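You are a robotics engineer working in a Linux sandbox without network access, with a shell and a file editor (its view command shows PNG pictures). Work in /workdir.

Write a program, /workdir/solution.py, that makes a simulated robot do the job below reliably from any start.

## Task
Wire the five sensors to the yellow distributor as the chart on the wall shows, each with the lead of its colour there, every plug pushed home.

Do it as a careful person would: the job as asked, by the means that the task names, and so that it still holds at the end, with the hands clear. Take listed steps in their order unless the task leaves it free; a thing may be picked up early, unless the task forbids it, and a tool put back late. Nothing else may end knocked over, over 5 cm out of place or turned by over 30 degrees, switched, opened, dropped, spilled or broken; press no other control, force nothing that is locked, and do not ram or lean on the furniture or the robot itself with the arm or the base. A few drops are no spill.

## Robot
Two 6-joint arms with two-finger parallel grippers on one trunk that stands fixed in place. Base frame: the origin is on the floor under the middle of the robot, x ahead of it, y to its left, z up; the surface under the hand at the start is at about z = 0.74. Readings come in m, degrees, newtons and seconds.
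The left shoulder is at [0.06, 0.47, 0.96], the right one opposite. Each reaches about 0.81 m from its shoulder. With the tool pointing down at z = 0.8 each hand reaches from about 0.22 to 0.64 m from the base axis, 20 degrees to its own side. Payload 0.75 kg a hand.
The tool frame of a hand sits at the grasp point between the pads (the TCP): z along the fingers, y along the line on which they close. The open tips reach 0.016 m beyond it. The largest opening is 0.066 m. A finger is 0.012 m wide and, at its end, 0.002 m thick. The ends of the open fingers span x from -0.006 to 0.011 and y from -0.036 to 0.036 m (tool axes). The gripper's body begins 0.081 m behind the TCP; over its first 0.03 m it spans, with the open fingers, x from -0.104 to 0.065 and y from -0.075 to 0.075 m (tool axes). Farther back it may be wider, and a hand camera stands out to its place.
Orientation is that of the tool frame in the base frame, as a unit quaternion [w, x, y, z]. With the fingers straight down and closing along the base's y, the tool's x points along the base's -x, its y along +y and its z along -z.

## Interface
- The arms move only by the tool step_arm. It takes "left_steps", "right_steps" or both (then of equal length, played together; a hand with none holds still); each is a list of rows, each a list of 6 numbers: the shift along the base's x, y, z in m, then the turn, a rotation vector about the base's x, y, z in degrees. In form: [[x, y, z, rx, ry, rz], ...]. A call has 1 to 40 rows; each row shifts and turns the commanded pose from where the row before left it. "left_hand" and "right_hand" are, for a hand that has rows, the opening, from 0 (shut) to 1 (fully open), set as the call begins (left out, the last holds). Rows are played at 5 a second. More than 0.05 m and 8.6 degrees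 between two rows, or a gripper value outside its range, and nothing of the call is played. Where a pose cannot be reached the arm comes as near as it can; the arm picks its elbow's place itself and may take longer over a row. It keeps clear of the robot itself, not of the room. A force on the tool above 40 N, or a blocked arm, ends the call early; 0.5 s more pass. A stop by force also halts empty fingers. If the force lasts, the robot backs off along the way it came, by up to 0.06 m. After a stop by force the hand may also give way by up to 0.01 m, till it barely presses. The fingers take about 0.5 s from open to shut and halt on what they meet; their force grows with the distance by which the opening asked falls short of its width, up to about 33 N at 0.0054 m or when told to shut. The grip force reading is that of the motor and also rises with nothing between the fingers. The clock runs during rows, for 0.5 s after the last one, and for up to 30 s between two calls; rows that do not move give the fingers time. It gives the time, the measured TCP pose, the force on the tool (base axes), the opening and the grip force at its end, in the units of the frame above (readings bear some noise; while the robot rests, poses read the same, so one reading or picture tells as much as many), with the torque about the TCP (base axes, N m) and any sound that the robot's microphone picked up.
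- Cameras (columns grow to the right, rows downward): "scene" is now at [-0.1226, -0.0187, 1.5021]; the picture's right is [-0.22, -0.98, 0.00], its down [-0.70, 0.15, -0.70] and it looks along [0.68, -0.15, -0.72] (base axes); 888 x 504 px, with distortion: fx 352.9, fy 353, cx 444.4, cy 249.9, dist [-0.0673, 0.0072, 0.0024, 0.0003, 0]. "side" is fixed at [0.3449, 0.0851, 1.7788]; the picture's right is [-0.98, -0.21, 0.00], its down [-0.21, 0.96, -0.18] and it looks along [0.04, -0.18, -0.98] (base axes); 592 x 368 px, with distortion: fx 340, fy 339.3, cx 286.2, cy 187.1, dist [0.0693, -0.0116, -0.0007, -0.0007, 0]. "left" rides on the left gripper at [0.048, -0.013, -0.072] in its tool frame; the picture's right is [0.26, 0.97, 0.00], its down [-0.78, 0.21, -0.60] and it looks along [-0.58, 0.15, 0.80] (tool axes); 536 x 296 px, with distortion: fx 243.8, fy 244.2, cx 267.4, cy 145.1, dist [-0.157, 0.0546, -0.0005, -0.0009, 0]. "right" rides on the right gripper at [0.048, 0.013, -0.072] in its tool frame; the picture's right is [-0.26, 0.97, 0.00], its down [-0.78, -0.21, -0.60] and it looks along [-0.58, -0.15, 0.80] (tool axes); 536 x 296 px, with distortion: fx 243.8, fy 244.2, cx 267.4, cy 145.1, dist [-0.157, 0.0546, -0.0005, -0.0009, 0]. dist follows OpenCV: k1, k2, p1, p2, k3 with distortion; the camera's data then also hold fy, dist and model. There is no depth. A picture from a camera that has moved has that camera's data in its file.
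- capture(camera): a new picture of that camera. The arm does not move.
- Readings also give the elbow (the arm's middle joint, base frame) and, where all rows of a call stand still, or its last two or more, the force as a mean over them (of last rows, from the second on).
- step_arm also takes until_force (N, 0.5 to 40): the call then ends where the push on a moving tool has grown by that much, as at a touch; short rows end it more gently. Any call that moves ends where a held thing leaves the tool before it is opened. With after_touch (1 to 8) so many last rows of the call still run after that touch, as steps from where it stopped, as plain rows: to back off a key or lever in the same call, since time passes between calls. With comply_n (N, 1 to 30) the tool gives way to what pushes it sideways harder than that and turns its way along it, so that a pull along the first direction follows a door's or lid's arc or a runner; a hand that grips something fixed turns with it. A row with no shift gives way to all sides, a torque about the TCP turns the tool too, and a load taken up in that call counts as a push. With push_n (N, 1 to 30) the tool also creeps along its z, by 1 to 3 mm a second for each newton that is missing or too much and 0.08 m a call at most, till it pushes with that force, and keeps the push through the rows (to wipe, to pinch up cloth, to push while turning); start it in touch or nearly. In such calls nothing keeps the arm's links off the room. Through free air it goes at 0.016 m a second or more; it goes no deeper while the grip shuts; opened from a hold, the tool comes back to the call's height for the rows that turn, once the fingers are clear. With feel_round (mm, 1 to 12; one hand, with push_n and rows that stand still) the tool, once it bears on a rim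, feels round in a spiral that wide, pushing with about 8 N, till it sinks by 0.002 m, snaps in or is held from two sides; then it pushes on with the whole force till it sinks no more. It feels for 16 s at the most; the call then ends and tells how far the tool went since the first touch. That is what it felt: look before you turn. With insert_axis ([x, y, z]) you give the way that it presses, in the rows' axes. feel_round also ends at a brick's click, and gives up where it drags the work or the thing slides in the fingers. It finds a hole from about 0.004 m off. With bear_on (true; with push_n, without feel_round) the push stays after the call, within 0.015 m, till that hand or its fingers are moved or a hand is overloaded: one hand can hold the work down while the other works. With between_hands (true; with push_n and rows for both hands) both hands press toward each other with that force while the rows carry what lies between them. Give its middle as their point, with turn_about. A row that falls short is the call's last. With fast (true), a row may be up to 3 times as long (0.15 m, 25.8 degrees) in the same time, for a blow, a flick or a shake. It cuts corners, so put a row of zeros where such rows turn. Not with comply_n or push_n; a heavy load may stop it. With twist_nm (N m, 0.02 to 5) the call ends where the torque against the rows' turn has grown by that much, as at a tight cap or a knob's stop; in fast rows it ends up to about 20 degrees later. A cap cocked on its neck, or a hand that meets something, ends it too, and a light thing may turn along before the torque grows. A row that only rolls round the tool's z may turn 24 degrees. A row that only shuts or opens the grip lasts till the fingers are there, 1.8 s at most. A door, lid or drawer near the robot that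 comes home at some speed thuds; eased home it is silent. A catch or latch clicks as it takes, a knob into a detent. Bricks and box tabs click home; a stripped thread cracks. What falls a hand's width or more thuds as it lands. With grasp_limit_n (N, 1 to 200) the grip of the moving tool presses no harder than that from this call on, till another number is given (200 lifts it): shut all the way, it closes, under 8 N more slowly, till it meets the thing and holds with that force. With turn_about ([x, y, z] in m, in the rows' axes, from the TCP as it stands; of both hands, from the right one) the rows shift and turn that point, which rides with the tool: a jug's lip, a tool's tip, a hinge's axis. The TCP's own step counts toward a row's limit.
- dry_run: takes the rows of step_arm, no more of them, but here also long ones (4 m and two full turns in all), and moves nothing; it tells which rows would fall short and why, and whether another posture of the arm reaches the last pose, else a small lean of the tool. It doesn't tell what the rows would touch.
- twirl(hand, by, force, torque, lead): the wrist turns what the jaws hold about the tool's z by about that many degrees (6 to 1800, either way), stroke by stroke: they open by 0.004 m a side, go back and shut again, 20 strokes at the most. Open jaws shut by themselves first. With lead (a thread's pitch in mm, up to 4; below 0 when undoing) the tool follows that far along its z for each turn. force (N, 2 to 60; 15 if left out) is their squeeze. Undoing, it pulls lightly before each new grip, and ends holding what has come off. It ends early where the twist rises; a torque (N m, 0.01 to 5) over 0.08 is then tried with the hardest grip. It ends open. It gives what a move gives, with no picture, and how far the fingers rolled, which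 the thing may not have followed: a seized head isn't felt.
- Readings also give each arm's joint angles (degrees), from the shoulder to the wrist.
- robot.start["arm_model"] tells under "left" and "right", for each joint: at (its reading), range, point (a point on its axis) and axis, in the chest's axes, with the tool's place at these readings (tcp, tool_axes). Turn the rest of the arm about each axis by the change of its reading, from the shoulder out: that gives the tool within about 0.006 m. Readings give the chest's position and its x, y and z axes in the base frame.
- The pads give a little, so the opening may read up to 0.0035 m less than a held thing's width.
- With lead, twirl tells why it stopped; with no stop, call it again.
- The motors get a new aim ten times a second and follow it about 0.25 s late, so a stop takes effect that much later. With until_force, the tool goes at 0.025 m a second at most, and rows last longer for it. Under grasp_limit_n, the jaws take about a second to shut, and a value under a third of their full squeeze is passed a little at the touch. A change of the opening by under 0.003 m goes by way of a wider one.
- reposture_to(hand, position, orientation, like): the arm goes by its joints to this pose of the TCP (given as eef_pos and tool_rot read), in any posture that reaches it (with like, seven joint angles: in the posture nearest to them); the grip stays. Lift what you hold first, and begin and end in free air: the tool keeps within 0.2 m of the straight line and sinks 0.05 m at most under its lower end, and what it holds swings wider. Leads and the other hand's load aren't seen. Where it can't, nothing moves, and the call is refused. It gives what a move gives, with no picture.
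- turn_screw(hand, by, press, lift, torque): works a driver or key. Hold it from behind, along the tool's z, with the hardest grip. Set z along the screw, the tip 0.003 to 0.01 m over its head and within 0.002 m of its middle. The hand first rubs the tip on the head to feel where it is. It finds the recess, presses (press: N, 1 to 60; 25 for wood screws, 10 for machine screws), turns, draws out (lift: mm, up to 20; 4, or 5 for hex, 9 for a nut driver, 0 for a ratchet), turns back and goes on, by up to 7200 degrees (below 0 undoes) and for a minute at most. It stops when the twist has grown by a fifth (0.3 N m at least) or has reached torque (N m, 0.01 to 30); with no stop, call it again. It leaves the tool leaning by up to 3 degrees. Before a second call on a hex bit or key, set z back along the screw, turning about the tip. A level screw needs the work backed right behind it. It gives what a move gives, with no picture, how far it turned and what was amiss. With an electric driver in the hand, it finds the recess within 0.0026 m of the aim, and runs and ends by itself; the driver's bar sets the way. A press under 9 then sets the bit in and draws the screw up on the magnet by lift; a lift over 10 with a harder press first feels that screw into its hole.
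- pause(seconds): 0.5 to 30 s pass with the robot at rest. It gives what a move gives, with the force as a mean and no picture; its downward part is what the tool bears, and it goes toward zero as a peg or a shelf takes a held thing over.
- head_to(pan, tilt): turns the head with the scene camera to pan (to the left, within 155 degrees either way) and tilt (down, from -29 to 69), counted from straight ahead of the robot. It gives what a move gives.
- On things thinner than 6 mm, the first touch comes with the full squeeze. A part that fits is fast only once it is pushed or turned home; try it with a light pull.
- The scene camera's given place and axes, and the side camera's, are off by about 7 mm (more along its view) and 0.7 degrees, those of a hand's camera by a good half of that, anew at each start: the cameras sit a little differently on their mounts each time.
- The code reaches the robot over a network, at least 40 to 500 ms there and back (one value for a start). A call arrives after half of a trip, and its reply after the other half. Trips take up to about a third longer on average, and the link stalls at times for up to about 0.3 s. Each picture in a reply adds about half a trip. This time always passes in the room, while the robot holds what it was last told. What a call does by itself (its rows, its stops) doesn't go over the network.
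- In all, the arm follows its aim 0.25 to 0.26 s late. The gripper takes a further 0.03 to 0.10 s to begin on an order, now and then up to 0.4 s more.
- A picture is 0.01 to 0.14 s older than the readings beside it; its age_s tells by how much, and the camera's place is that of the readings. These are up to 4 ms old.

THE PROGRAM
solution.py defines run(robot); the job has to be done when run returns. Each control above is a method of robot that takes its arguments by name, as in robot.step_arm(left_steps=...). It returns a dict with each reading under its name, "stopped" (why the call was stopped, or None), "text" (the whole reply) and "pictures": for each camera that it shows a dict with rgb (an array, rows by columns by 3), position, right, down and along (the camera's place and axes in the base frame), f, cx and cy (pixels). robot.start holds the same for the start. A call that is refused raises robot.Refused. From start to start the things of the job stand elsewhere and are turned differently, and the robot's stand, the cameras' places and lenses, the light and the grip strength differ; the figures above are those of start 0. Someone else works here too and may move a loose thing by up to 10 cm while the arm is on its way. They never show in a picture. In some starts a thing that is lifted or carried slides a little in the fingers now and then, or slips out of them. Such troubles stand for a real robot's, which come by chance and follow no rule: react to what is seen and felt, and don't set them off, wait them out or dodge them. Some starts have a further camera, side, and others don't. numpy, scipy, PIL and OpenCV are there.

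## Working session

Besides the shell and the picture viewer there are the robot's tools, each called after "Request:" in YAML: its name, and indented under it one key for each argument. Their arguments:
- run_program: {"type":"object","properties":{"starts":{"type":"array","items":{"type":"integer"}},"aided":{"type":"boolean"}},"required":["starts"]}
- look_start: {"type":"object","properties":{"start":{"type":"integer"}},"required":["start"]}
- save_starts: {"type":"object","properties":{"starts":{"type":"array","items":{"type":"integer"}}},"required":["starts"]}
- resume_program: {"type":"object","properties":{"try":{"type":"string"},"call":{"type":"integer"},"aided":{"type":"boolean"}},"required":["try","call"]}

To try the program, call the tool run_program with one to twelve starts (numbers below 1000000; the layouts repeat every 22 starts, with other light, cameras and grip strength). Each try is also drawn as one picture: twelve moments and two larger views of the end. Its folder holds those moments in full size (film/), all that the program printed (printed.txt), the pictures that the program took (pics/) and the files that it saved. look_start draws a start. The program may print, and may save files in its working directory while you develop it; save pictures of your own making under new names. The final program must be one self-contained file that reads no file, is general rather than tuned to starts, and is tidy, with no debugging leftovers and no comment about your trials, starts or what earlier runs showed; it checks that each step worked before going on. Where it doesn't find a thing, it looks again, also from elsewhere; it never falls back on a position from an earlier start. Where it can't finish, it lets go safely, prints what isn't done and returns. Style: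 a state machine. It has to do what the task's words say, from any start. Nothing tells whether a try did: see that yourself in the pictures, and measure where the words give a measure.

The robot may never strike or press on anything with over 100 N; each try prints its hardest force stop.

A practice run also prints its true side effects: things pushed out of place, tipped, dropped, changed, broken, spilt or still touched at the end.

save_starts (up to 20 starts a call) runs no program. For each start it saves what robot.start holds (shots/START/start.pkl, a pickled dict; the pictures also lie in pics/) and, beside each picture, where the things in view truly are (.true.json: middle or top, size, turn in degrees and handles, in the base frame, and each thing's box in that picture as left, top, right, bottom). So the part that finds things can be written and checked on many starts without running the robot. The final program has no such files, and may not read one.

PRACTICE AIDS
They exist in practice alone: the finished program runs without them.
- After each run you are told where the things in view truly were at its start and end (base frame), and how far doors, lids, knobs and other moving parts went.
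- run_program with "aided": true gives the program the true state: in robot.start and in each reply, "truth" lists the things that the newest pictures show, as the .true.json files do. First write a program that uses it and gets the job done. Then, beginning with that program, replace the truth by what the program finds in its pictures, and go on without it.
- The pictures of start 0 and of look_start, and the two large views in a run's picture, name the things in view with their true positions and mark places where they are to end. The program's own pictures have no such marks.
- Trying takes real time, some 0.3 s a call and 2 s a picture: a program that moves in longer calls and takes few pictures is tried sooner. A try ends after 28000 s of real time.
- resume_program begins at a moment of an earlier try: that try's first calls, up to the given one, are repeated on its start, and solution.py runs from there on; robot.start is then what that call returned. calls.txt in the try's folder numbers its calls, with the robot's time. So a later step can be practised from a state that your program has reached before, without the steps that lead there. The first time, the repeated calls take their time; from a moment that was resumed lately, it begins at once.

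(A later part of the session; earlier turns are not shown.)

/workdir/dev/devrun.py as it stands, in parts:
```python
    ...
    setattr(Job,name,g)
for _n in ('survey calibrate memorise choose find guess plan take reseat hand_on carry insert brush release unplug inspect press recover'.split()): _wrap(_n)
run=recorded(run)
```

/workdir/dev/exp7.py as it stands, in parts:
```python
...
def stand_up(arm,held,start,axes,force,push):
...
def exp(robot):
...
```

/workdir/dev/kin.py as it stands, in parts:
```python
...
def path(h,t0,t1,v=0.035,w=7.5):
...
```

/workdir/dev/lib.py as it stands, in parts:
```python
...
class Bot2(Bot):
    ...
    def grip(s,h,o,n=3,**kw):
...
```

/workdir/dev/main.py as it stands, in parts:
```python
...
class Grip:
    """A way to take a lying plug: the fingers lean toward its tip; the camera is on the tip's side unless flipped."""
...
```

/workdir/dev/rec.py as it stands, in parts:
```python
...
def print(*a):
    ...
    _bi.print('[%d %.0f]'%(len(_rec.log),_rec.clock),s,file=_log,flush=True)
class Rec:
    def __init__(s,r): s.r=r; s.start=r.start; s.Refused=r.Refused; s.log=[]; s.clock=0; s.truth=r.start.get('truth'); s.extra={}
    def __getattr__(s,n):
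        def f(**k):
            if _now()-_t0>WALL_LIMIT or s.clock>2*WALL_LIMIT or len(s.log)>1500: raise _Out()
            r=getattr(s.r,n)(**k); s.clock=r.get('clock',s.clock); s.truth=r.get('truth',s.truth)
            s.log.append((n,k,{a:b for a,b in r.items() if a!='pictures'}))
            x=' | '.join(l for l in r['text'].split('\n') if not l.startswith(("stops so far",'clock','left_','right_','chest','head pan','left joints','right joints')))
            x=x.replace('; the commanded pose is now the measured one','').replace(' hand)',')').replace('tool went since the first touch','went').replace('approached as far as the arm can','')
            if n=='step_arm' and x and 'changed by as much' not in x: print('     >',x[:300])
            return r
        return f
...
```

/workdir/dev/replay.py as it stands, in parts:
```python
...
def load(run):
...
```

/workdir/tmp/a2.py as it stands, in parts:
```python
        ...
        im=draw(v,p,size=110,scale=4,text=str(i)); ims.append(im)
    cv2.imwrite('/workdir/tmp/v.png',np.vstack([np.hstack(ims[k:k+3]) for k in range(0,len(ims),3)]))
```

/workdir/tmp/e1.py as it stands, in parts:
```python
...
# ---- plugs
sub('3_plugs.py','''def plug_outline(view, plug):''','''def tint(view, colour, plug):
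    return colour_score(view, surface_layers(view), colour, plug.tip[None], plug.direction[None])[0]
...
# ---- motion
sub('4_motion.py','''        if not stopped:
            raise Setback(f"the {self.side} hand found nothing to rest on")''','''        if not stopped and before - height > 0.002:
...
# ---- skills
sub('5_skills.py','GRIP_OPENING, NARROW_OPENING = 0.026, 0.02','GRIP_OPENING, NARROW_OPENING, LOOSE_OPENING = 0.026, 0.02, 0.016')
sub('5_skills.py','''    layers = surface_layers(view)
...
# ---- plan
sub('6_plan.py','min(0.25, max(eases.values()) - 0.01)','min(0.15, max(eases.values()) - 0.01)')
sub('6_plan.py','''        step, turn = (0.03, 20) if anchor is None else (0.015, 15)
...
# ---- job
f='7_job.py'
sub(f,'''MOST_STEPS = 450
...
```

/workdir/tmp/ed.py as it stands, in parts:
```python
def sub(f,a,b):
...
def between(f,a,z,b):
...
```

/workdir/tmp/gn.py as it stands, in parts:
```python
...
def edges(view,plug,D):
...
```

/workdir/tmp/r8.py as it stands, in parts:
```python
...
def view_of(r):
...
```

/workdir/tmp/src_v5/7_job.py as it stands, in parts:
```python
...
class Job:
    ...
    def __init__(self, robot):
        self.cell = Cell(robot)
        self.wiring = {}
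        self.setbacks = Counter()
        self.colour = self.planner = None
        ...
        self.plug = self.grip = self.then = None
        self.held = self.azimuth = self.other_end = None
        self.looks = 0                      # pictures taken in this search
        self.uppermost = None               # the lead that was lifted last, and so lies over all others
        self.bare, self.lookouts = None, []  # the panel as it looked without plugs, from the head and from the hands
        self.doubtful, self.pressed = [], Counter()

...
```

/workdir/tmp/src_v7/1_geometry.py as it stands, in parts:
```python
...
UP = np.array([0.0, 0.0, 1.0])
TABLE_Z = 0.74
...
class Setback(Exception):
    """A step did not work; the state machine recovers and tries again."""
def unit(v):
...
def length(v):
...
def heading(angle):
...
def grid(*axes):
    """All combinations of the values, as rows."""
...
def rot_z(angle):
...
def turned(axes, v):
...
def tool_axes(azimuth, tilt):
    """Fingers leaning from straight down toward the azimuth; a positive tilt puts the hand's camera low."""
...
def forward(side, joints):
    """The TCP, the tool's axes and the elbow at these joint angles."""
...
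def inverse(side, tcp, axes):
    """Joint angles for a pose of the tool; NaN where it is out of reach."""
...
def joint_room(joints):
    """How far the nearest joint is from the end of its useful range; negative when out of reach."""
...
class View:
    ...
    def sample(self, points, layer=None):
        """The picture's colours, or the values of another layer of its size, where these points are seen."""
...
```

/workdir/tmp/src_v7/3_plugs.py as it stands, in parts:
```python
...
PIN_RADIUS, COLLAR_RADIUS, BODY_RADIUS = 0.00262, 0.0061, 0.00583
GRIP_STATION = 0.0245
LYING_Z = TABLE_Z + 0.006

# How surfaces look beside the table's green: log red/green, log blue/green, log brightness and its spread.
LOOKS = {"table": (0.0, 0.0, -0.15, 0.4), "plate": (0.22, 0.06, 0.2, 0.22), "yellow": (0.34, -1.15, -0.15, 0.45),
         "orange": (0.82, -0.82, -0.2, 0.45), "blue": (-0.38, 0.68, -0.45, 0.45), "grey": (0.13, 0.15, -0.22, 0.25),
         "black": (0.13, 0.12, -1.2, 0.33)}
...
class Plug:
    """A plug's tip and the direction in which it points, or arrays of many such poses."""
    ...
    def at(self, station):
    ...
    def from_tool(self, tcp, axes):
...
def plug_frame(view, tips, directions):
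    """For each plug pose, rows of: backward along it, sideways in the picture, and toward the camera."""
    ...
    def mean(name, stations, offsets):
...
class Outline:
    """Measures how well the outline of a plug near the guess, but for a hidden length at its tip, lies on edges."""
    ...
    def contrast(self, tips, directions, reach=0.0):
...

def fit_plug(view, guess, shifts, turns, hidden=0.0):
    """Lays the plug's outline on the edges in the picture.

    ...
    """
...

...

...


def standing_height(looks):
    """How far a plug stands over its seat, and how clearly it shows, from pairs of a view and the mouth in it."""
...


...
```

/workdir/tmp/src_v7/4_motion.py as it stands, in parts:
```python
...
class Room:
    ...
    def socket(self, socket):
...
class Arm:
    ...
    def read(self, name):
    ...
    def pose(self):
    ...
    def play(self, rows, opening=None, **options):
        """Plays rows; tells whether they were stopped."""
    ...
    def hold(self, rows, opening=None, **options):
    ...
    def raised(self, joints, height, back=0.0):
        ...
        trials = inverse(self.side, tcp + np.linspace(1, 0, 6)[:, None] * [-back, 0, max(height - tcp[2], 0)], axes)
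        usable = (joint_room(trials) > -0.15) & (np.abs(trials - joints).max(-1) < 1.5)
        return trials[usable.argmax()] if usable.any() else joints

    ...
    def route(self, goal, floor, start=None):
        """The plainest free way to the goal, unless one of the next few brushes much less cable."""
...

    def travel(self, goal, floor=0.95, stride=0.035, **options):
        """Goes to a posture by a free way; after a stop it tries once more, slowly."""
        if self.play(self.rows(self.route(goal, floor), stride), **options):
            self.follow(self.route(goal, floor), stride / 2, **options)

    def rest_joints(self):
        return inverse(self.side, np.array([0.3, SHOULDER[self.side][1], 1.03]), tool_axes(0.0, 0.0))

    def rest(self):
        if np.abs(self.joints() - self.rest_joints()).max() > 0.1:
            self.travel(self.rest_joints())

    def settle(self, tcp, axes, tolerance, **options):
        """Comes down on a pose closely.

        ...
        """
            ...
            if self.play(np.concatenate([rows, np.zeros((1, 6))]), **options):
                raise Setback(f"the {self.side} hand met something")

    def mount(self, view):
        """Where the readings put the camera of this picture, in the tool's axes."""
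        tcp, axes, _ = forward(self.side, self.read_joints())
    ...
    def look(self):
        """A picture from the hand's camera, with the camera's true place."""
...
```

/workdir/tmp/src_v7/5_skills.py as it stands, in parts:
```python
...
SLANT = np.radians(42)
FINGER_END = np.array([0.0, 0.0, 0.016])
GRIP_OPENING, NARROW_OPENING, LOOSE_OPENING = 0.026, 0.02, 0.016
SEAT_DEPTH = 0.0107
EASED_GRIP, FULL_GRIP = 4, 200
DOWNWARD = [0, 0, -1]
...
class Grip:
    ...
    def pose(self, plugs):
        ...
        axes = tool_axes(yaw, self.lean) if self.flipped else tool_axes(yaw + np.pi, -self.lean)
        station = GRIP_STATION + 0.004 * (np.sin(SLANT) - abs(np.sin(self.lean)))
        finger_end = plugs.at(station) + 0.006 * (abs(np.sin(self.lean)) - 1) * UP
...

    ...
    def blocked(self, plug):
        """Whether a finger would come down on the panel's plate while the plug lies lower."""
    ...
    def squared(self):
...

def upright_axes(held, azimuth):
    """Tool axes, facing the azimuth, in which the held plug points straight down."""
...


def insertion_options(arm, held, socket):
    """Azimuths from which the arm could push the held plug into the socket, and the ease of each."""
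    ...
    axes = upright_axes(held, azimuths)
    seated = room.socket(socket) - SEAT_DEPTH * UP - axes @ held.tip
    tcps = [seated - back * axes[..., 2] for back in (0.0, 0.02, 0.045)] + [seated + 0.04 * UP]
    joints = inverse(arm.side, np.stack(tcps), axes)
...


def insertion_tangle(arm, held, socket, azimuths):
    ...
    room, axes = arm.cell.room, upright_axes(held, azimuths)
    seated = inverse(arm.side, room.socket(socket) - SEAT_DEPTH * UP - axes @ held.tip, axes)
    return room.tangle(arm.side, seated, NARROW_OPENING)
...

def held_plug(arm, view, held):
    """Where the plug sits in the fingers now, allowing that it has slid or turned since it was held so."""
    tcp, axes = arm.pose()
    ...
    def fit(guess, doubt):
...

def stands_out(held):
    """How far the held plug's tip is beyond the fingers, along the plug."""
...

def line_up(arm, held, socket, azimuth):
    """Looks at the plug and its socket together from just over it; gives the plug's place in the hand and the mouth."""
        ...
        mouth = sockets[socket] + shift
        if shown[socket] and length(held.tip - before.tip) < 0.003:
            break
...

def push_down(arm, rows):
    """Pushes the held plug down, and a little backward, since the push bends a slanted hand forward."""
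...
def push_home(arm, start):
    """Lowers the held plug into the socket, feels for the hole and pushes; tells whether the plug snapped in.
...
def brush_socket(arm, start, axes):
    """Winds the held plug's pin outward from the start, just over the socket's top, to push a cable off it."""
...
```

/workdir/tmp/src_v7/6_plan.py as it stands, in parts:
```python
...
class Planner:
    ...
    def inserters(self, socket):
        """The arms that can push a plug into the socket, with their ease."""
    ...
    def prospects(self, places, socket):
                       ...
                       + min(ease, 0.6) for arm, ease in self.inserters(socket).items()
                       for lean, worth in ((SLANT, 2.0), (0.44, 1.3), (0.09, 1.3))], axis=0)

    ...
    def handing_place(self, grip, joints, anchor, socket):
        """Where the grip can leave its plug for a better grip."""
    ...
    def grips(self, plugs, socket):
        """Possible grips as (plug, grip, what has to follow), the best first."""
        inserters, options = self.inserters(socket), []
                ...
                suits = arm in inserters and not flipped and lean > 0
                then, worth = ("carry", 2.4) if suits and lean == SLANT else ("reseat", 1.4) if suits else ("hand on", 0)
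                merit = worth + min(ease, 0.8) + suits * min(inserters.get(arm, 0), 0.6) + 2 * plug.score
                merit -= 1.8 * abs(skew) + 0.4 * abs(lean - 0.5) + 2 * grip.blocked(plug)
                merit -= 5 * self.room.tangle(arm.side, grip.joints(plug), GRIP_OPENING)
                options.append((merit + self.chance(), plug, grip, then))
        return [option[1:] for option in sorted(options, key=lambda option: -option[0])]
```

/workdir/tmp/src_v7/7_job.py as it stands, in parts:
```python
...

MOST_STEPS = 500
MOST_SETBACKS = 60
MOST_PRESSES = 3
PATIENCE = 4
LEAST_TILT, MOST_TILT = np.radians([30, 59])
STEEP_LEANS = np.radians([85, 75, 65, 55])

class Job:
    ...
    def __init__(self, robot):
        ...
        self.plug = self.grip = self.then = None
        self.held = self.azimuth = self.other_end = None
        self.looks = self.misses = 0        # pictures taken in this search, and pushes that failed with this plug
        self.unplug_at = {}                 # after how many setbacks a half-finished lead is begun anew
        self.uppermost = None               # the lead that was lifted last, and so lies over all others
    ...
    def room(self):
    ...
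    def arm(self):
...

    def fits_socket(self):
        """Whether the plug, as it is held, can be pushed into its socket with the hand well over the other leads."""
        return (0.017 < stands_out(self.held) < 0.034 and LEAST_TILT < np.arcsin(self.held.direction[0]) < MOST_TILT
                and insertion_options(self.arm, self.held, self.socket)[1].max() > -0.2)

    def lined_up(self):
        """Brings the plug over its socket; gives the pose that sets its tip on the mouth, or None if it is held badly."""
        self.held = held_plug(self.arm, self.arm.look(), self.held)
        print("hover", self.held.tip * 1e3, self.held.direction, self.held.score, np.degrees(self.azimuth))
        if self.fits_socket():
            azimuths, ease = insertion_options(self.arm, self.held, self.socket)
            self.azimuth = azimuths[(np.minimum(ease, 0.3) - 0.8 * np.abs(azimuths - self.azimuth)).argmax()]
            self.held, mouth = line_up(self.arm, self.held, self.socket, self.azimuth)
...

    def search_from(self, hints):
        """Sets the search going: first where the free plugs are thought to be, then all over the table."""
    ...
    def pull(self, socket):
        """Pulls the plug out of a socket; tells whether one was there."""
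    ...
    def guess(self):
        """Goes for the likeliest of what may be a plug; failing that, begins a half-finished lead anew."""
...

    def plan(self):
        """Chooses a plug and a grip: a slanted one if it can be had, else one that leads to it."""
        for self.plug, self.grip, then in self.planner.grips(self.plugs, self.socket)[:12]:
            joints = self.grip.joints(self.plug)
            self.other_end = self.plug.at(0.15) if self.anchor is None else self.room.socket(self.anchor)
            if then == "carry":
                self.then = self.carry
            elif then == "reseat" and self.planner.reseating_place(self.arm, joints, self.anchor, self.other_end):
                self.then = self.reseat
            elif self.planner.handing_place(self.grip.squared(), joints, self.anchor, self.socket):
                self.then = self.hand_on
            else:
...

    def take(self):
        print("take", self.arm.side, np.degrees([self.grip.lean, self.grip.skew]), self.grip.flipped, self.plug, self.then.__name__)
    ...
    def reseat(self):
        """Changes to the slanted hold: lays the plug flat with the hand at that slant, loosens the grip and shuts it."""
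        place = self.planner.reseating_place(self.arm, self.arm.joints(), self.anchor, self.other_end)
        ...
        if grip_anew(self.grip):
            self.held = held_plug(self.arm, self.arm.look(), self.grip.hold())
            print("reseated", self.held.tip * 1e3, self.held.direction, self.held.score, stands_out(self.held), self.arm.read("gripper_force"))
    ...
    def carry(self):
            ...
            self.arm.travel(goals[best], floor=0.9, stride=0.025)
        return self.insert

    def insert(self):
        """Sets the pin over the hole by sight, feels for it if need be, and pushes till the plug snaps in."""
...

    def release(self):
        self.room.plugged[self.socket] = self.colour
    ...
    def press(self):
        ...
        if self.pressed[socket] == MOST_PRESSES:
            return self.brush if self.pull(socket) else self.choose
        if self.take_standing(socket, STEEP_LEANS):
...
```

```bash
cd /workdir && export OMP_NUM_THREADS=1 && cp -r src tmp/src_v7 && python - <<'E'
import pickle,numpy as np,glob
np.set_printoptions(precision=3,suppress=True,linewidth=200)
log,extra=pickle.load(open('runs/023_start21/log.pkl','rb'))
for i in range(618,645):
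    n,k,r=log[i]
    x=' | '.join(l for l in r['text'].split('\n') if not l.startswith(("stops so far",'clock','left_','right_','chest','head pan','left joints','right joints')))
    rows={a:(len(b),np.sum(b,0)[:3]) for a,b in k.items() if a.endswith('steps')}
    print(i,n,rows,r.get('left_eef_pos'),r.get('left_joint angles'),r.get('right_eef_pos'),r.get('right_joint angles'),x[:260])
E
grep -n "^\[6[1-4][0-9] " runs/023_start21/log.txt | cut -c1-200 | head -40; cat tmp/ed.py
```

```text
618 step_arm {'right_steps': (3, array([0.003, 0.011, 0.003]))} [0.2973, 0.4661, 1.0256] [0.6, -22.3, 0.0, 119.0, 0.4, 83.9, -0.2] [0.2714, -0.0678, 0.759] [66.2, 70.5, 0.0, 38.8, -9.7, 112.6, -10.4] right hand out of reach, approached as far as the arm can: row 2 (row 2: joint 2 at its end (1 is at the shoulder); short by 0.005 m and 0.0 degrees)
619 step_arm {'right_steps': (4, array([ 0.   ,  0.   , -0.012]))} [0.2973, 0.4661, 1.0256] [0.6, -22.3, 0.0, 119.0, 0.4, 83.9, -0.2] [0.2723, -0.0659, 0.7563] [66.2, 70.5, 0.0, 38.8, -9.7, 111.7, -10.4] right hand out of reach, approached as far as the arm can: row 4 (row 4: joint 2 at its end (1 is at the shoulder); short by 0.004 m and 0.0 degrees) | stopped in row 4 (right hand): the force on the tool changed by as much as was asked; the commanded pose now
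620 step_arm {'right_steps': (4, array([ 0.   ,  0.   , -0.012]))} [0.2973, 0.4661, 1.0256] [0.6, -22.3, 0.0, 119.0, 0.4, 83.9, -0.2] [0.2723, -0.0659, 0.7563] [66.2, 70.3, 0.0, 39.1, -9.7, 111.4, -10.3] stopped in row 4 (right hand): the force on the tool changed by as much as was asked; the commanded pose now lies on the row's line, as far along as the tool got
621 step_arm {'right_steps': (4, array([0., 0., 0.]))} [0.2973, 0.4661, 1.0256] [0.6, -22.3, 0.0, 119.0, 0.4, 83.9, -0.2] [0.2721, -0.0661, 0.7571] [66.2, 70.4, 0.0, 39.0, -9.6, 111.7, -10.4] 
622 capture {} None None None None taken
623 step_arm {'right_steps': (3, array([0., 0., 0.]))} [0.2973, 0.4661, 1.0256] [0.6, -22.3, 0.0, 119.0, 0.4, 83.9, -0.2] [0.2721, -0.0659, 0.7571] [66.2, 70.4, 0.0, 39.0, -9.6, 111.7, -10.4] 
624 step_arm {'right_steps': (4, array([0.  , 0.  , 0.04]))} [0.2973, 0.4661, 1.0256] [0.6, -22.3, 0.0, 119.0, 0.4, 83.9, -0.2] [0.2717, -0.0656, 0.7881] [66.2, 67.3, 0.0, 39.4, -9.8, 114.9, -10.7] 
625 step_arm {'right_steps': (20, array([ 0.024, -0.412,  0.241]))} [0.2973, 0.4661, 1.0257] [0.6, -22.3, 0.0, 119.0, 0.4, 83.9, -0.2] [0.2713, -0.0645, 0.8781] [66.2, 60.2, 0.0, 35.9, -10.6, 125.3, -12.2] right hand out of reach, approached as far as the arm can: row 4 (row 4: joint 5 at its end (1 is at the shoulder); short by 0.011 m and 0.0 degrees)
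626 step_arm {'left_steps': (17, array([-0.032, -0.426, -0.133]))} [0.269, 0.0821, 0.9524] [80.3, 16.2, 0.0, 100.9, -49.0, 68.5, 97.3] [0.2716, -0.0652, 0.8789] [66.2, 60.1, 0.0, 36.0, -10.7, 125.4, -12.3] left hand out of reach, approached as far as the arm can: row 14 (row 14: the arm would meet the other arm; short by 0.024 m and 5.0 degrees)
627 step_arm {'left_steps': (10, array([ 0.064, -0.043, -0.12 ]))} [0.2691, 0.0816, 0.9526] [80.3, 16.3, 0.0, 100.8, -49.1, 68.5, 97.3] [0.2716, -0.0652, 0.879] [66.2, 60.1, 0.0, 36.0, -10.7, 125.4, -12.3] left hand out of reach, approached as far as the arm can: row 1 (row 1: the arm would meet the other arm; short by 0.007 m and 0.0 degrees)
628 step_arm {'left_steps': (16, array([ 0.084, -0.043, -0.139]))} [0.2689, 0.0816, 0.953] [80.3, 16.3, 0.0, 100.8, -49.1, 68.5, 97.3] [0.2716, -0.0653, 0.8792] [66.2, 60.1, 0.0, 36.1, -10.7, 125.5, -12.3] left hand out of reach, approached as far as the arm can: row 1 (row 1: the arm would meet the other arm; short by 0.013 m and 1.0 degrees)
629 step_arm {'left_steps': (16, array([ 0.084, -0.043, -0.139]))} [0.2689, 0.0814, 0.9531] [80.3, 16.3, 0.0, 100.8, -49.1, 68.5, 97.3] [0.2717, -0.0653, 0.8793] [66.2, 60.1, 0.0, 36.1, -10.7, 125.5, -12.3] left hand out of reach, approached as far as the arm can: row 1 (row 1: the arm would meet the other arm; short by 0.014 m and 1.0 degrees)
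630 step_arm {'left_steps': (16, array([ 0.084, -0.042, -0.139]))} [0.2689, 0.0813, 0.9532] [80.3, 16.3, 0.0, 100.7, -49.1, 68.5, 97.3] [0.2717, -0.0654, 0.8794] [66.2, 60.1, 0.0, 36.1, -10.7, 125.5, -12.3] left hand out of reach, approached as far as the arm can: row 1 (row 1: the arm would meet the other arm; short by 0.013 m and 1.0 degrees)
631 step_arm {'left_steps': (16, array([ 0.084, -0.042, -0.139]))} [0.2688, 0.0811, 0.9533] [80.3, 16.3, 0.0, 100.7, -49.1, 68.5, 97.3] [0.2716, -0.0652, 0.8795] [66.2, 60.0, 0.0, 36.1, -10.7, 125.5, -12.3] left hand out of reach, approached as far as the arm can: row 1 (row 1: the arm would meet the other arm; short by 0.014 m and 1.0 degrees)
632 capture {} None None None None taken
633 step_arm {'left_steps': (16, array([ 0.093, -0.042, -0.147]))} [0.269, 0.0808, 0.9532] [80.3, 16.3, 0.0, 100.7, -49.1, 68.5, 97.3] [0.2716, -0.0653, 0.8796] [66.2, 60.0, 0.0, 36.1, -10.7, 125.5, -12.3] left hand out of reach, approached as far as the arm can: row 1 (row 1: the arm would meet the other arm; short by 0.014 m and 1.0 degrees)
634 step_arm {'left_steps': (16, array([ 0.093, -0.042, -0.147]))} [0.269, 0.0806, 0.9532] [80.3, 16.3, 0.0, 100.7, -49.1, 68.5, 97.3] [0.2716, -0.0653, 0.8798] [66.2, 60.0, 0.0, 36.1, -10.7, 125.5, -12.3] left hand out of reach, approached as far as the arm can: row 1 (row 1: the arm would meet the other arm; short by 0.014 m and 1.0 degrees)
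635 step_arm {'left_steps': (16, array([ 0.093, -0.042, -0.147]))} [0.269, 0.0805, 0.9533] [80.3, 16.4, 0.0, 100.6, -49.1, 68.5, 97.3] [0.2716, -0.0654, 0.8799] [66.2, 60.0, 0.0, 36.1, -10.7, 125.5, -12.3] left hand out of reach, approached as far as the arm can: row 1 (row 1: the arm would meet the other arm; short by 0.013 m and 1.0 degrees)
636 step_arm {'left_steps': (16, array([ 0.093, -0.042, -0.147]))} [0.269, 0.0804, 0.9533] [80.3, 16.4, 0.0, 100.6, -49.1, 68.5, 97.3] [0.2716, -0.0654, 0.88] [66.2, 60.0, 0.0, 36.2, -10.7, 125.5, -12.3] left hand out of reach, approached as far as the arm can: row 1 (row 1: the arm would meet the other arm; short by 0.014 m and 1.0 degrees)
637 step_arm {'left_steps': (4, array([0., 0., 0.]))} [0.269, 0.0801, 0.9531] [80.3, 16.4, 0.0, 100.6, -49.0, 68.4, 97.3] [0.2717, -0.0655, 0.8802] [66.2, 59.9, 0.0, 36.2, -10.7, 125.5, -12.3] 
638 step_arm {'left_steps': (3, array([0., 0., 0.]))} [0.2689, 0.0803, 0.953] [80.3, 16.4, 0.0, 100.6, -49.0, 68.5, 97.3] [0.2717, -0.0656, 0.8804] [66.2, 59.9, 0.0, 36.2, -10.7, 125.5, -12.3] 
639 step_arm {'left_steps': (4, array([-0.021, -0.002,  0.029]))} [0.2687, 0.0809, 0.953] [80.3, 16.4, 0.0, 100.5, -48.9, 68.7, 97.3] [0.2717, -0.0656, 0.8805] [66.2, 59.9, 0.0, 36.2, -10.7, 125.5, -12.3] left hand out of reach, approached as far as the arm can: row 1 (row 1: the arm would meet the other arm; short by 0.007 m and 0.0 degrees)
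640 step_arm {'left_steps': (12, array([-0.119, -0.012,  0.121]))} [0.2687, 0.0808, 0.9531] [80.3, 16.4, 0.0, 100.5, -48.9, 68.7, 97.3] [0.2717, -0.0656, 0.8806] [66.2, 59.9, 0.0, 36.2, -10.7, 125.5, -12.3] left hand out of reach, approached as far as the arm can: row 1 (row 1: the arm would meet the other arm; short by 0.005 m and 0.0 degrees)
641 step_arm {'left_steps': (14, array([0.031, 0.387, 0.076]))} [0.2972, 0.4642, 1.0313] [0.7, -22.1, 0.0, 117.7, 0.8, 85.4, 1.6] [0.2718, -0.0657, 0.8811] [66.1, 59.8, 0.0, 36.2, -10.7, 125.5, -12.3] 
642 step_arm {'right_steps': (17, array([ 0.024, -0.412,  0.147]))} [0.2978, 0.464, 1.0322] [0.7, -22.1, 0.0, 117.5, 0.9, 85.5, 1.6] [0.2983, -0.4762, 1.0388] [1.4, -22.6, 0.0, 116.7, -3.4, 86.1, -0.7] 
643 head_to {} [0.2979, 0.4639, 1.0324] [0.7, -22.2, 0.0, 117.5, 1.0, 85.5, 1.6] [0.2981, -0.4765, 1.0391] [1.3, -22.7, 0.0, 116.8, -3.4, 86.1, -0.7] 
644 capture {} None None None None taken
329:[610 1212] slide -16.789 1.277
330:[614 1218] slide -15.318 1.476
331:[616 1222]  > right hand out of reach, : row 4 (row 4: joint 2 at its end (1 is at the shoulder); short by 0.004 m and 0.0 degrees)
332:[618 1223] slide -11.528 1.387
333:[619 1225]  > right hand out of reach, : row 2 (row 2: joint 2 at its end (1 is at the shoulder); short by 0.005 m and 0.0 degrees)
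334:[622 1230] width 0.010
335:[623 1230] reseated [15.548 -1.105 21.064] [ 0.764 -0.011 0.645] 1.410 0.015 29.5
336:[625 1234] == unplug yellow 2 
337:[625 1234] standing left [42. 0.]
338:[626 1235]  > right hand out of reach, : row 4 (row 4: joint 5 at its end (1 is at the shoulder); short by 0.011 m and 0.0 degrees)
339:[627 1239]  > left hand out of reach, : row 14 (row 14: the arm would meet the other arm; short by 0.024 m and 5.0 degrees)
340:[628 1240]  > left hand out of reach, : row 1 (row 1: the arm would meet the other arm; short by 0.007 m and 0.0 degrees)
341:[629 1240]  > left hand out of reach, : row 1 (row 1: the arm would meet the other arm; short by 0.013 m and 1.0 degrees)
342:[630 1241]  > left hand out of reach, : row 1 (row 1: the arm would meet the other arm; short by 0.014 m and 1.0 degrees)
343:[631 1242]  > left hand out of reach, : row 1 (row 1: the arm would meet the other arm; short by 0.013 m and 1.0 degrees)
344:[632 1243]  > left hand out of reach, : row 1 (row 1: the arm would meet the other arm; short by 0.014 m and 1.0 degrees)
345:[633 1243] standing seen -1.929 [ 0. -1.237 3.173] 0.444
346:[634 1244]  > left hand out of reach, : row 1 (row 1: the arm would meet the other arm; short by 0.014 m and 1.0 degrees)
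347:[635 1245]  > left hand out of reach, : row 1 (row 1: the arm would meet the other arm; short by 0.014 m and 1.0 degrees)
348:[636 1246]  > left hand out of reach, : row 1 (row 1: the arm would meet the other arm; short by 0.013 m and 1.0 degrees)
349:[637 1247]  > left hand out of reach, : row 1 (row 1: the arm would meet the other arm; short by 0.014 m and 1.0 degrees)
350:[637 1247] standing grip [-93.377 40.772 147.668]
351:[638 1249] width 0.0
352:[640 1252]  > left hand out of reach, : row 1 (row 1: the arm would meet the other arm; short by 0.007 m and 0.0 degrees)
353:[641 1252]  > left hand out of reach, : row 1 (row 1: the arm would meet the other arm; short by 0.005 m and 0.0 degrees)
354:[641 1252] == choose yellow 6 wall 1759 cpu 57
355:[645 1261] == find yellow 6 
356:[648 1269] seen [0.467 0.025] [(([0.322, 0.011]), 0.14)]
357:[648 1269] == find yellow 6 
def sub(f,a,b):
    f='/workdir/src/'+f; s=open(f).read(); assert s.count(a)==1,(f,a,s.count(a)); open(f,'w').write(s.replace(a,b))
def between(f,a,z,b):
    f='/workdir/src/'+f; s=open(f).read(); assert s.count(a)==1,(f,a,s.count(a)); i=s.index(a); j=s.index(z,i+1); open(f,'w').write(s[:i]+b+s[j:])
```

```bash
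cd /workdir && export OMP_NUM_THREADS=1 && cat > tmp/e30.py <<'E'
import sys,re; sys.path.insert(0,'/workdir/tmp')
from ed import *
# ---- shared search
between('3_plugs.py','def fit_plug(view','def standing_height','''def climb(score, start, spread, counts):
    """The best score near the start and its values, by rounds of random trials that close in on ever finer edges."""
    random = np.random.default_rng(0)
    best, steps = start[None], np.diag(spread)
    for stage, count in enumerate(counts):
        trials = best[random.integers(len(best), size=count)] + random.standard_normal((count, len(start))) @ steps
        values = np.concatenate([best, trials])
        scores = score(values, 0.001 * 0.75 ** stage)
        best = values[np.argsort(-scores)[:30]]
        steps = 0.6 * np.linalg.cholesky(np.cov(best.T) + 1e-4 * np.diag(spread ** 2)).T
    return scores.max(), best[0]


def fit_plug(view, guess, shifts, turns, hidden=0.0):
    """Lays the plug's outline on the edges in the picture.

    The plug may leave the guess by the given shifts and by turns about its body, each a vector whose length is the
    likely size of that error.
    """
    outline = Outline(view, guess, hidden)
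    shifts, turns = np.array(shifts), np.array(turns)

    def poses(values):
        directions = unit(guess.direction + np.cross(values[:, len(shifts):] @ turns, guess.direction))
        return guess.at(GRIP_STATION) + values[:, :len(shifts)] @ shifts + GRIP_STATION * directions, directions

    def score(values, reach):
        return outline.contrast(*poses(values), reach) - 0.01 * (values ** 2).sum(1)

    spread = np.ones(len(shifts) + len(turns))
    tips, directions = poses(climb(score, 0 * spread, spread, [3000, 1000, 600, 400, 300, 300, 200, 200])[1][None])
    return Plug(tips[0], directions[0], outline.contrast(tips, directions)[0])


def held_poses(holds):
    """Tips and directions of plugs in the tool's axes, from rows of five values that tell how each is held.

    They are: how far the tip is beyond the pads' middle, how far the plug passes beside that, its tilt from the
    fingers toward the camera, and its shift and skew along the closing line.
    """
    beyond, beside, tilt, shift, skew = np.hsplit(holds, 5)
    directions = unit(np.hstack([np.sin(tilt), skew, np.cos(tilt)]))
    return PAD + beyond * directions + beside * np.cross(directions, CLOSING) + shift * CLOSING, directions


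def tilt_of(held):
    return np.arctan2(held.direction[0], held.direction[2])


def fit_held(view, tcp, axes, colour, held, doubt):
    """Where the plug sits in the fingers; it may have slid by about the doubt since it was held so, and turned."""
    before = np.array([(held.tip - PAD) @ held.direction, (held.tip - PAD) @ np.cross(held.direction, CLOSING),
                       tilt_of(held), 0.0, 0.0])
    outline = Outline(view, held.from_tool(tcp, axes))
    red, green, blue = np.moveaxis(np.log(cv2.GaussianBlur(view.image, (0, 0), 0.6) + 6), -1, 0)
    hue = complex(*LOOKS[colour][:2]) - complex(*LOOKS["grey"][:2])
    coloured = np.exp(-0.5 * (np.abs(red - green + 1j * (blue - green) - hue) / (0.17 + 0.25 * abs(hue))) ** 2)
    body = np.vstack([grid([0.019, 0.026, 0.033], [-0.003, 0.003], [0.003]), grid([0.039, 0.044], [0, 0], [0.002])])

    def poses(holds):
        tips, directions = held_poses(holds)
        return tcp + tips @ axes.T, directions @ axes.T

    def score(holds, reach):
        tips, directions = poses(holds)
        odd = np.abs(holds - [0.03, 0, 0, 0, 0]) / [0.005, 0.0025, np.inf, 0.0007, 0.015]
        change = length((holds - before)[:, :3] / [doubt, doubt, 35 * doubt]) ** 2
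        colouring = view.sample(tips[:, None] + body @ plug_frame(view, tips, directions), coloured.astype(np.float32))
        return (outline.contrast(tips, directions, reach) + 0.8 * colouring.mean(1)
                - 0.025 * np.minimum(odd ** 2, 6 + odd).sum(1) - 0.5 * change / (20 + change))

    spread = np.array([0.0015, 0.0015, 0.07, 0.0007, 0.015])
    options = grid(np.arange(0.012, 0.046, 0.0015), np.arange(-0.01, 0.009, 0.002), np.arange(0, 2, 0.1), [0], [0])
    scores, starts = score(options, 0.0012), [before]
    for _ in range(3):
        starts.append(options[scores.argmax()])
        scores[length((options - starts[-1]) / spread) < 3] = -np.inf
    fits = [climb(score, start, spread, [1200, 600, 400, 300, 200, 200]) for start in starts]
    best = max(fits, key=lambda fit: fit[0])[1][None]
    return Plug(*held_poses(best), outline.contrast(*poses(best)))[0]


''')
sub('3_plugs.py','LYING_Z = TABLE_Z + 0.006\n','''LYING_Z = TABLE_Z + 0.006

# In the tool's axes: the end of the fingers, the middle of their pads and the line on which they close.
FINGER_END, PAD, CLOSING = np.array([[0.0, 0.0, 0.016], [0.0, 0.0, 0.0095], [0.0, 1.0, 0.0]])
''')
sub('5_skills.py','FINGER_END = np.array([0.0, 0.0, 0.016])\n','')
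sub('5_skills.py','EASED_GRIP, FULL_GRIP = 4, 200','EASED_GRIP, TURNING_GRIP, FULL_GRIP = 4, 10, 200')
sub('5_skills.py','GRIP_STATION + 0.004 * (np.sin(SLANT)','GRIP_STATION + 0.008 * (np.sin(SLANT)')
between('5_skills.py','def held_plug(arm','def stands_out','''def held_plug(arm, view, colour, held, doubt=0.004):
    return fit_held(view, *arm.pose(), colour, held, doubt)


''')
between('5_skills.py','def upright_axes','def insertion_options','''def leans(held):
    """Whether the plug is held too steeply or too flatly for the hand to set it upright."""
    return not np.radians(32) < tilt_of(held) < np.radians(58)


def straightened(held):
    """How the plug is held once it no longer leans, having turned about the pads."""
    if not leans(held):
        return held
    tilt, lever = np.clip(tilt_of(held), *np.radians([39, 51])), (held.tip - PAD) @ held.direction
    direction = unit(np.array([np.sin(tilt), held.direction[1], np.cos(tilt)]))
    return Plug(held.at(lever) + lever * direction, direction)


def upright_axes(held, azimuth):
    """Tool axes, facing the azimuth, in which the held plug points straight down, or will once it is straightened."""
    held = straightened(held)
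    axes = tool_axes(0.0, tilt_of(held))
    roll = Rotation.from_rotvec(np.cross(axes @ held.direction, -UP)).as_matrix()
    return rot_z(azimuth) @ roll @ axes


''')
sub('5_skills.py','seated = room.socket(socket) - SEAT_DEPTH * UP - axes @ held.tip\n    tcps','seated = room.socket(socket) - SEAT_DEPTH * UP - axes @ straightened(held).tip\n    tcps')
sub('5_skills.py','seated = inverse(arm.side, room.socket(socket) - SEAT_DEPTH * UP - axes @ held.tip, axes)','seated = inverse(arm.side, room.socket(socket) - SEAT_DEPTH * UP - axes @ straightened(held).tip, axes)')
sub('5_skills.py','def line_up(arm, held, socket, azimuth):','def line_up(arm, colour, held, socket, azimuth):')
sub('5_skills.py','held_plug(arm, view, held)\n        _, shift','held_plug(arm, view, colour, held, 0.001)\n        _, shift')
sub('5_skills.py','if shown[socket] and length(held.tip - before.tip) < 0.003:','if leans(held) or shown[socket] and length(held.tip - before.tip) < 0.003:')
sub('5_skills.py','def push_down(arm, rows):','''def stand_up(arm, held, start, axes):
    """Sets the tip of a leaning plug on the socket's mouth and draws the hand over it, so that the plug turns upright.

    The start is the TCP at which the plug's tip is at the mouth.
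    """
    lean = (axes @ held.direction) * [1, 1, 0]
    goal = start + axes @ (held.tip - straightened(held).tip)
    arm.settle(start + PIN_RADIUS * lean + 0.004 * UP, axes, 0.001)
    arm.shift(-0.012 * UP, stride=0.002, until_force=3)
    arm.hold(2, grasp_limit_n=TURNING_GRIP)
    print("stand", (goal - start) @ unit(lean) * 1e3, (arm.pose()[0] - start) @ np.array([unit(lean), UP]).T * 1e3)
    for _ in range(12):
        if (goal - arm.pose()[0]) @ unit(lean) < 0.0025:
            break
        arm.shift(0.0028 * unit(lean), stride=0.0015, push_n=1.5, insert_axis=DOWNWARD)
    print("stood", _, (arm.pose()[0] - start) @ np.array([unit(lean), UP]).T * 1e3)
    arm.hold(3, grasp_limit_n=FULL_GRIP)
    arm.shift((start[2] + 0.03 - arm.pose()[0][2]) * UP, stride=0.006)


def push_down(arm, rows):''')
# ---- arrival checks
sub('4_motion.py','usable = (joint_room(trials) > -0.15) &','usable = (joint_room(trials) > min(joint_room(joints), -0.06) - 0.02) &')
between('4_motion.py','    def travel(self','    def rest_joints','''    def travel(self, goal, floor=0.95, stride=0.035, **options):
        """Goes to a posture by a free way; if it is stopped or falls short, it goes on from there, slowly."""
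        stops = 0
        for pace in (1.0, 0.5, 0.5):
            stopped = self.play(self.rows(self.route(goal, floor), pace * stride), **options)
            if not stopped and length(self.pose()[0] - forward(self.side, goal)[0]) < 0.045:
                return
            print("not arrived", stopped, length(self.pose()[0] - forward(self.side, goal)[0]))
            stops += stopped
            if stops == 2:
                break
        raise Setback(f"the {self.side} arm doesn't get through")

''')
sub('4_motion.py','''                raise Setback(f"the {self.side} hand met something")
''','''                raise Setback(f"the {self.side} hand met something")
        if length(self.pose()[0] - tcp) > 0.015:
            raise Setback(f"the {self.side} hand doesn't get to its pose")
''')
# ---- planner
sub('6_plan.py','((SLANT, 2.0), (0.44, 1.3), (0.09, 1.3))','((SLANT, 2.0), (0.44, 1.8), (0.09, 1.6))')
sub('6_plan.py','"""Possible grips as (plug, grip, what has to follow), the best first."""','"""Possible grips as (plug, grip, whether it can take the plug to the socket), the best first."""')
sub('6_plan.py','''                then, worth = ("carry", 2.4) if suits and lean == SLANT else ("reseat", 1.4) if suits else ("hand on", 0)
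                merit = worth + min(ease, 0.8) + suits * min(inserters.get(arm, 0), 0.6) + 2 * plug.score
                merit -= 1.8 * abs(skew) + 0.4 * abs(lean - 0.5) + 2 * grip.blocked(plug)
''','''                merit = suits * (1.9 + 0.7 * lean + min(inserters.get(arm, 0), 0.6)) + min(ease, 0.8) + 2 * plug.score
                merit -= 1.8 * abs(skew) + 0.4 * abs(lean - 0.5) + 2 * grip.blocked(plug)
''')
sub('6_plan.py','plug, grip, then))','plug, grip, suits))')
# ---- job
sub('7_job.py','LEAST_TILT, MOST_TILT = np.radians([30, 59])\n','')
sub('7_job.py','self.held = self.azimuth = self.other_end = None\n','self.held = self.azimuth = self.mouth = self.other_end = None\n')
sub('7_job.py','        self.looks = self.misses = 0        # pictures taken in this search, and pushes that failed with this plug\n',
 '        self.looks = 0                      # pictures taken in this search\n        self.misses = self.turns = 0        # how often this plug has failed to go in, and has been straightened\n')
sub('7_job.py','        self.misses = 0\n        if self.anchor','        self.misses = self.turns = 0\n        if self.anchor')
between('7_job.py','    def fits_socket','    def search_from','''    def fits_socket(self):
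        """Whether the plug, as it is held or once it is straightened, can be pushed into its socket."""
        return (0.0165 < stands_out(straightened(self.held)) < 0.034 and 0.05 < tilt_of(self.held) < 1.72
                and insertion_options(self.arm, self.held, self.socket)[1].max() > -0.2)

    def on_mouth(self):
        """The pose that sets the held plug's tip on the mouth of its socket."""
        axes = upright_axes(self.held, self.azimuth)
        return self.mouth - axes @ self.held.tip, axes

''')
between('7_job.py','    def plan(self)','    def take(self)','''    def plan(self):
        """Chooses a plug and a grip: one that can take it to its socket, else one that leads to such a grip."""
        for self.plug, self.grip, suits in self.planner.grips(self.plugs, self.socket)[:12]:
            self.other_end = self.plug.at(0.15) if self.anchor is None else self.room.socket(self.anchor)
            self.then = self.carry if suits else self.hand_on
            joints = self.grip.joints(self.plug)
            if suits or self.planner.handing_place(self.grip.squared(), joints, self.anchor, self.socket):
                return self.take
        return self.find

''')
sub('7_job.py','held_plug(self.arm, self.arm.look(), self.grip.hold())','held_plug(self.arm, self.arm.look(), self.colour, self.grip.hold(), 0.005)')
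sub('7_job.py','"""Changes to the slanted hold: lays the plug flat with the hand at that slant, loosens the grip and shuts it."""','"""Mends a bad hold: lays the plug flat with the hand at a slant, loosens the grip and shuts it."""')
sub('7_job.py','''            if self.fits_socket():
                return self.carry''','''            if self.fits_socket():
                self.turns = 0
                return self.carry''')
between('7_job.py','        return self.insert\n\n    def insert(self)','    def release(self)','''        self.then = self.insert
        return self.aim

    def aim(self):
        """Brings the plug just over its socket, and sees how it is held and where the mouth is."""
        self.held = held_plug(self.arm, self.arm.look(), self.colour, self.held)
        print("hover", self.held.tip * 1e3, self.held.direction, self.held.score, np.degrees([self.azimuth, tilt_of(self.held)]), stands_out(straightened(self.held)) * 1e3)
        if self.fits_socket():
            azimuths, ease = insertion_options(self.arm, self.held, self.socket)
            self.azimuth = azimuths[(np.minimum(ease, 0.3) - 0.8 * np.abs(azimuths - self.azimuth)).argmax()]
            self.held, self.mouth = line_up(self.arm, self.colour, self.held, self.socket, self.azimuth)
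        if not self.fits_socket() or leans(self.held) and self.turns == MOST_TURNS:
            self.setbacks[self.colour] += 1
            return self.reseat
        return self.straighten if leans(self.held) else self.then

    def straighten(self):
        """Turns a leaning plug upright in the fingers."""
        self.turns += 1
        stand_up(self.arm, self.held, *self.on_mouth())
        self.held = straightened(self.held)
        return self.aim

    def insert(self):
        """Sets the pin over the hole, feels for it if need be, and pushes till the plug snaps in."""
        start, axes = self.on_mouth()
        start += (0.0, 0.0, -0.002, 0.0, 0.002)[self.misses] * heading(self.azimuth)
        self.arm.settle(start + 0.004 * UP, axes, 0.001)
        if push_home(self.arm, start):
            return self.release
        self.arm.shift((start[2] + 0.03 - self.arm.pose()[0][2]) * UP, stride=0.008)
        self.misses += 1
        if self.misses == 5:
            raise Setback(f"the {self.colour} plug doesn't go in")
        self.planner.setbacks += 1
        self.then = self.brush
        return self.carry if self.misses == 3 else self.aim

    def brush(self):
        """Clears the socket of any cable that would get under the plug."""
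        brush_socket(self.arm, *self.on_mouth())
        self.then = self.insert
        return self.aim

''')
sub('7_job.py','            return self.brush if self.pull(socket) else self.choose','            self.then = self.brush\n            return self.aim if self.pull(socket) else self.choose')
sub('7_job.py','MOST_PRESSES = 3\n','MOST_PRESSES = 3\nMOST_TURNS = 4\n')
sub('7_job.py','MOST_STEPS = 500','MOST_STEPS = 700')
# ---- debug prints
import glob
for f in glob.glob('/workdir/src/*.py'):
    s=open(f).read(); s=re.sub(r'(?m)^(\s*)print\("',r'\1debug("',s); open(f,'w').write(s)
E
python tmp/e30.py && cat build.py && sed -i 's/carry insert brush/carry aim straighten insert brush/' dev/devrun.py && sed -i 's/^class Rec:/debug=print\nclass Rec:/' dev/rec.py && grep -n "print(" src/*.py; cat tmp/a2.py
```

```text
import glob,sys
src=''.join(open(f).read() for f in sorted(glob.glob('/workdir/src/[0-9]*.py')))
open('/workdir/dev/main.py','w').write(src)
if len(sys.argv)>1:
    extra='' if sys.argv[1]=='final' else ''.join('\n\n'+open(f'/workdir/dev/{a}.py').read() for a in sys.argv[1:])
    open('/workdir/solution.py','w').write(src+extra)
src/7_job.py:39:                print(f"Setback: {setback}.")
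src/7_job.py:47:                print(f"Not done: the {colour} lead is not plugged in at both ends.")
src/7_job.py:49:                print(f"Not done: a plug of the {colour} lead is not seen to be all the way in.")
import sys; sys.path.insert(0,'/workdir/dev')
from replay import *
import main,re
from main import *
def mkcell(extra,i):
    st=[s for s in extra['states'] if s[0]<=i][-1]
    c=Cell.__new__(Cell); c.arms={s:Arm(c,s) for s in SIDES}; c.calibration=Calibration(np.zeros(2),0.); c.calibration.values=st[6]; c.calibration.guess=extra['guess']; c.sounds=[]
    c.room=Room(c.calibration,*extra['room']); c.room.plugged=st[5]
    return c,st
def events(run,key):
    out=[]
    for l in open(f'/workdir/runs/{run}/log.txt'):
        m=re.match(r'\[(\d+) \d+\] +'+key+' (.*)',l)
        if m: out.append((int(m[1]),m[2]))
    return out
def nums(s): return np.array([float(x) for x in re.findall(r'-?\d+\.?\d*(?:e-?\d+)?',s)])
if __name__=='__main__':
    run=sys.argv[1]; want=[int(a) for a in sys.argv[2:]]
    shots,log,extra=load(run); by={s['i']:s for s in shots}
    ims=[]
    hov=events(run,'hover')
    for i in want:
        s=by[i]; c,st=mkcell(extra,i); goto(c,s); arm=c.arms[s['cam']]; v=arm.look()
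        h=nums([e for e in hov if e[0]<=i][-1][1]); held=Plug(h[:3]/1e3,unit(h[3:6]))
        p=held.from_tool(*arm.pose())
        print(i,(p.tip-c.room.socket(st[3]))*1e3,p.direction)
        im=draw(v,p,size=110,scale=4,text=str(i)); ims.append(im)
    cv2.imwrite('/workdir/tmp/v.png',np.vstack([np.hstack(ims[k:k+3]) for k in range(0,len(ims),3)]))
```

```bash
cd /workdir && export OMP_NUM_THREADS=1 && cat > build.py <<'E'
import glob,sys,re
src=''.join(open(f).read() for f in sorted(glob.glob('/workdir/src/[0-9]*.py')))
open('/workdir/dev/main.py','w').write(src+'\n\ndebug = print\n')
if len(sys.argv)>1:
    if sys.argv[1]=='final': out=re.sub(r'(?m)^ *debug\(.*\n','',src)
    else: out=src+''.join('\n\n'+open(f'/workdir/dev/{a}.py').read() for a in sys.argv[1:])
    open('/workdir/solution.py','w').write(out)
E
python build.py rec devrun && cat > tmp/r11.py <<'E'
import sys,glob,time; sys.path.insert(0,'/workdir/tmp')
from r8 import *
sel=[r for r in data if r['run'] in('023_start21','023_start22','023_start23','023_start33') and r['kind']!='reseated']
prev=None; E=[]; t=time.time()
for r in sel:
    v=view_of(r)
    if r['kind']=='hover': g,doubt=Plug(*r['held']),0.004
    elif prev is None or prev[0]['state']!=r['state']: continue
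    else: g,doubt=prev[1],0.001
    p=fit_held(v,r['tcp'],r['axes'],r['colour'],g,doubt); prev=(r,p); E.append(length(p.at(0.0237)-r['true'])*1e3)
E=np.array(E); print(len(E),np.percentile(E,[50,75,90,95,98]).round(1),(E>4).sum(),time.time()-t)
for t in (10,25,33,45,57,65,85,95):
    h=Plug(*held_poses(np.array([[0.029,0,np.radians(t),0.0005,0.01]])),np.zeros(1))[0]; a=upright_axes(h,0.3)
    print(t,leans(h),(a@h.direction).round(2),(a@straightened(h).direction).round(3),round(stands_out(straightened(h))*1e3,1))
for l in (0.09,0.44,SLANT):
    h=Grip(None,l).hold(); print(np.degrees(tilt_of(h)),(h.tip-PAD)@h.direction,(h.tip-PAD)@np.cross(h.direction,CLOSING),stands_out(straightened(h)))
E
python tmp/r11.py; python -m pyflakes dev/main.py 2>/dev/null | head
```

```text
180 [1.1 1.7 2.4 3.6 4.2] 5 35.630682945251465
10 True [ 0.46  0.14 -0.87] [-0.  0. -1.] 24.0
25 True [ 0.23  0.07 -0.97] [-0.  0. -1.] 24.0
33 False [-0.  0. -1.] [-0.  0. -1.] 23.6
45 False [-0.  0. -1.] [-0.  0. -1.] 24.4
57 False [-0.  0. -1.] [-0.  0. -1.] 25.5
65 True [-0.23 -0.07 -0.97] [-0.  0. -1.] 24.9
85 True [-0.53 -0.16 -0.83] [-0.  0. -1.] 24.9
95 True [-0.66 -0.2  -0.72] [-0.  0. -1.] 24.9
84.8433798438226 0.029718227027073853 -0.0014870359402339702 0.024799477571390307
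64.78985701424378 0.02921413565327187 -6.347739867423807e-05 0.02510842254123678
48.00000000000001 0.028849348941332578 0.000345225003756209 0.0245
```

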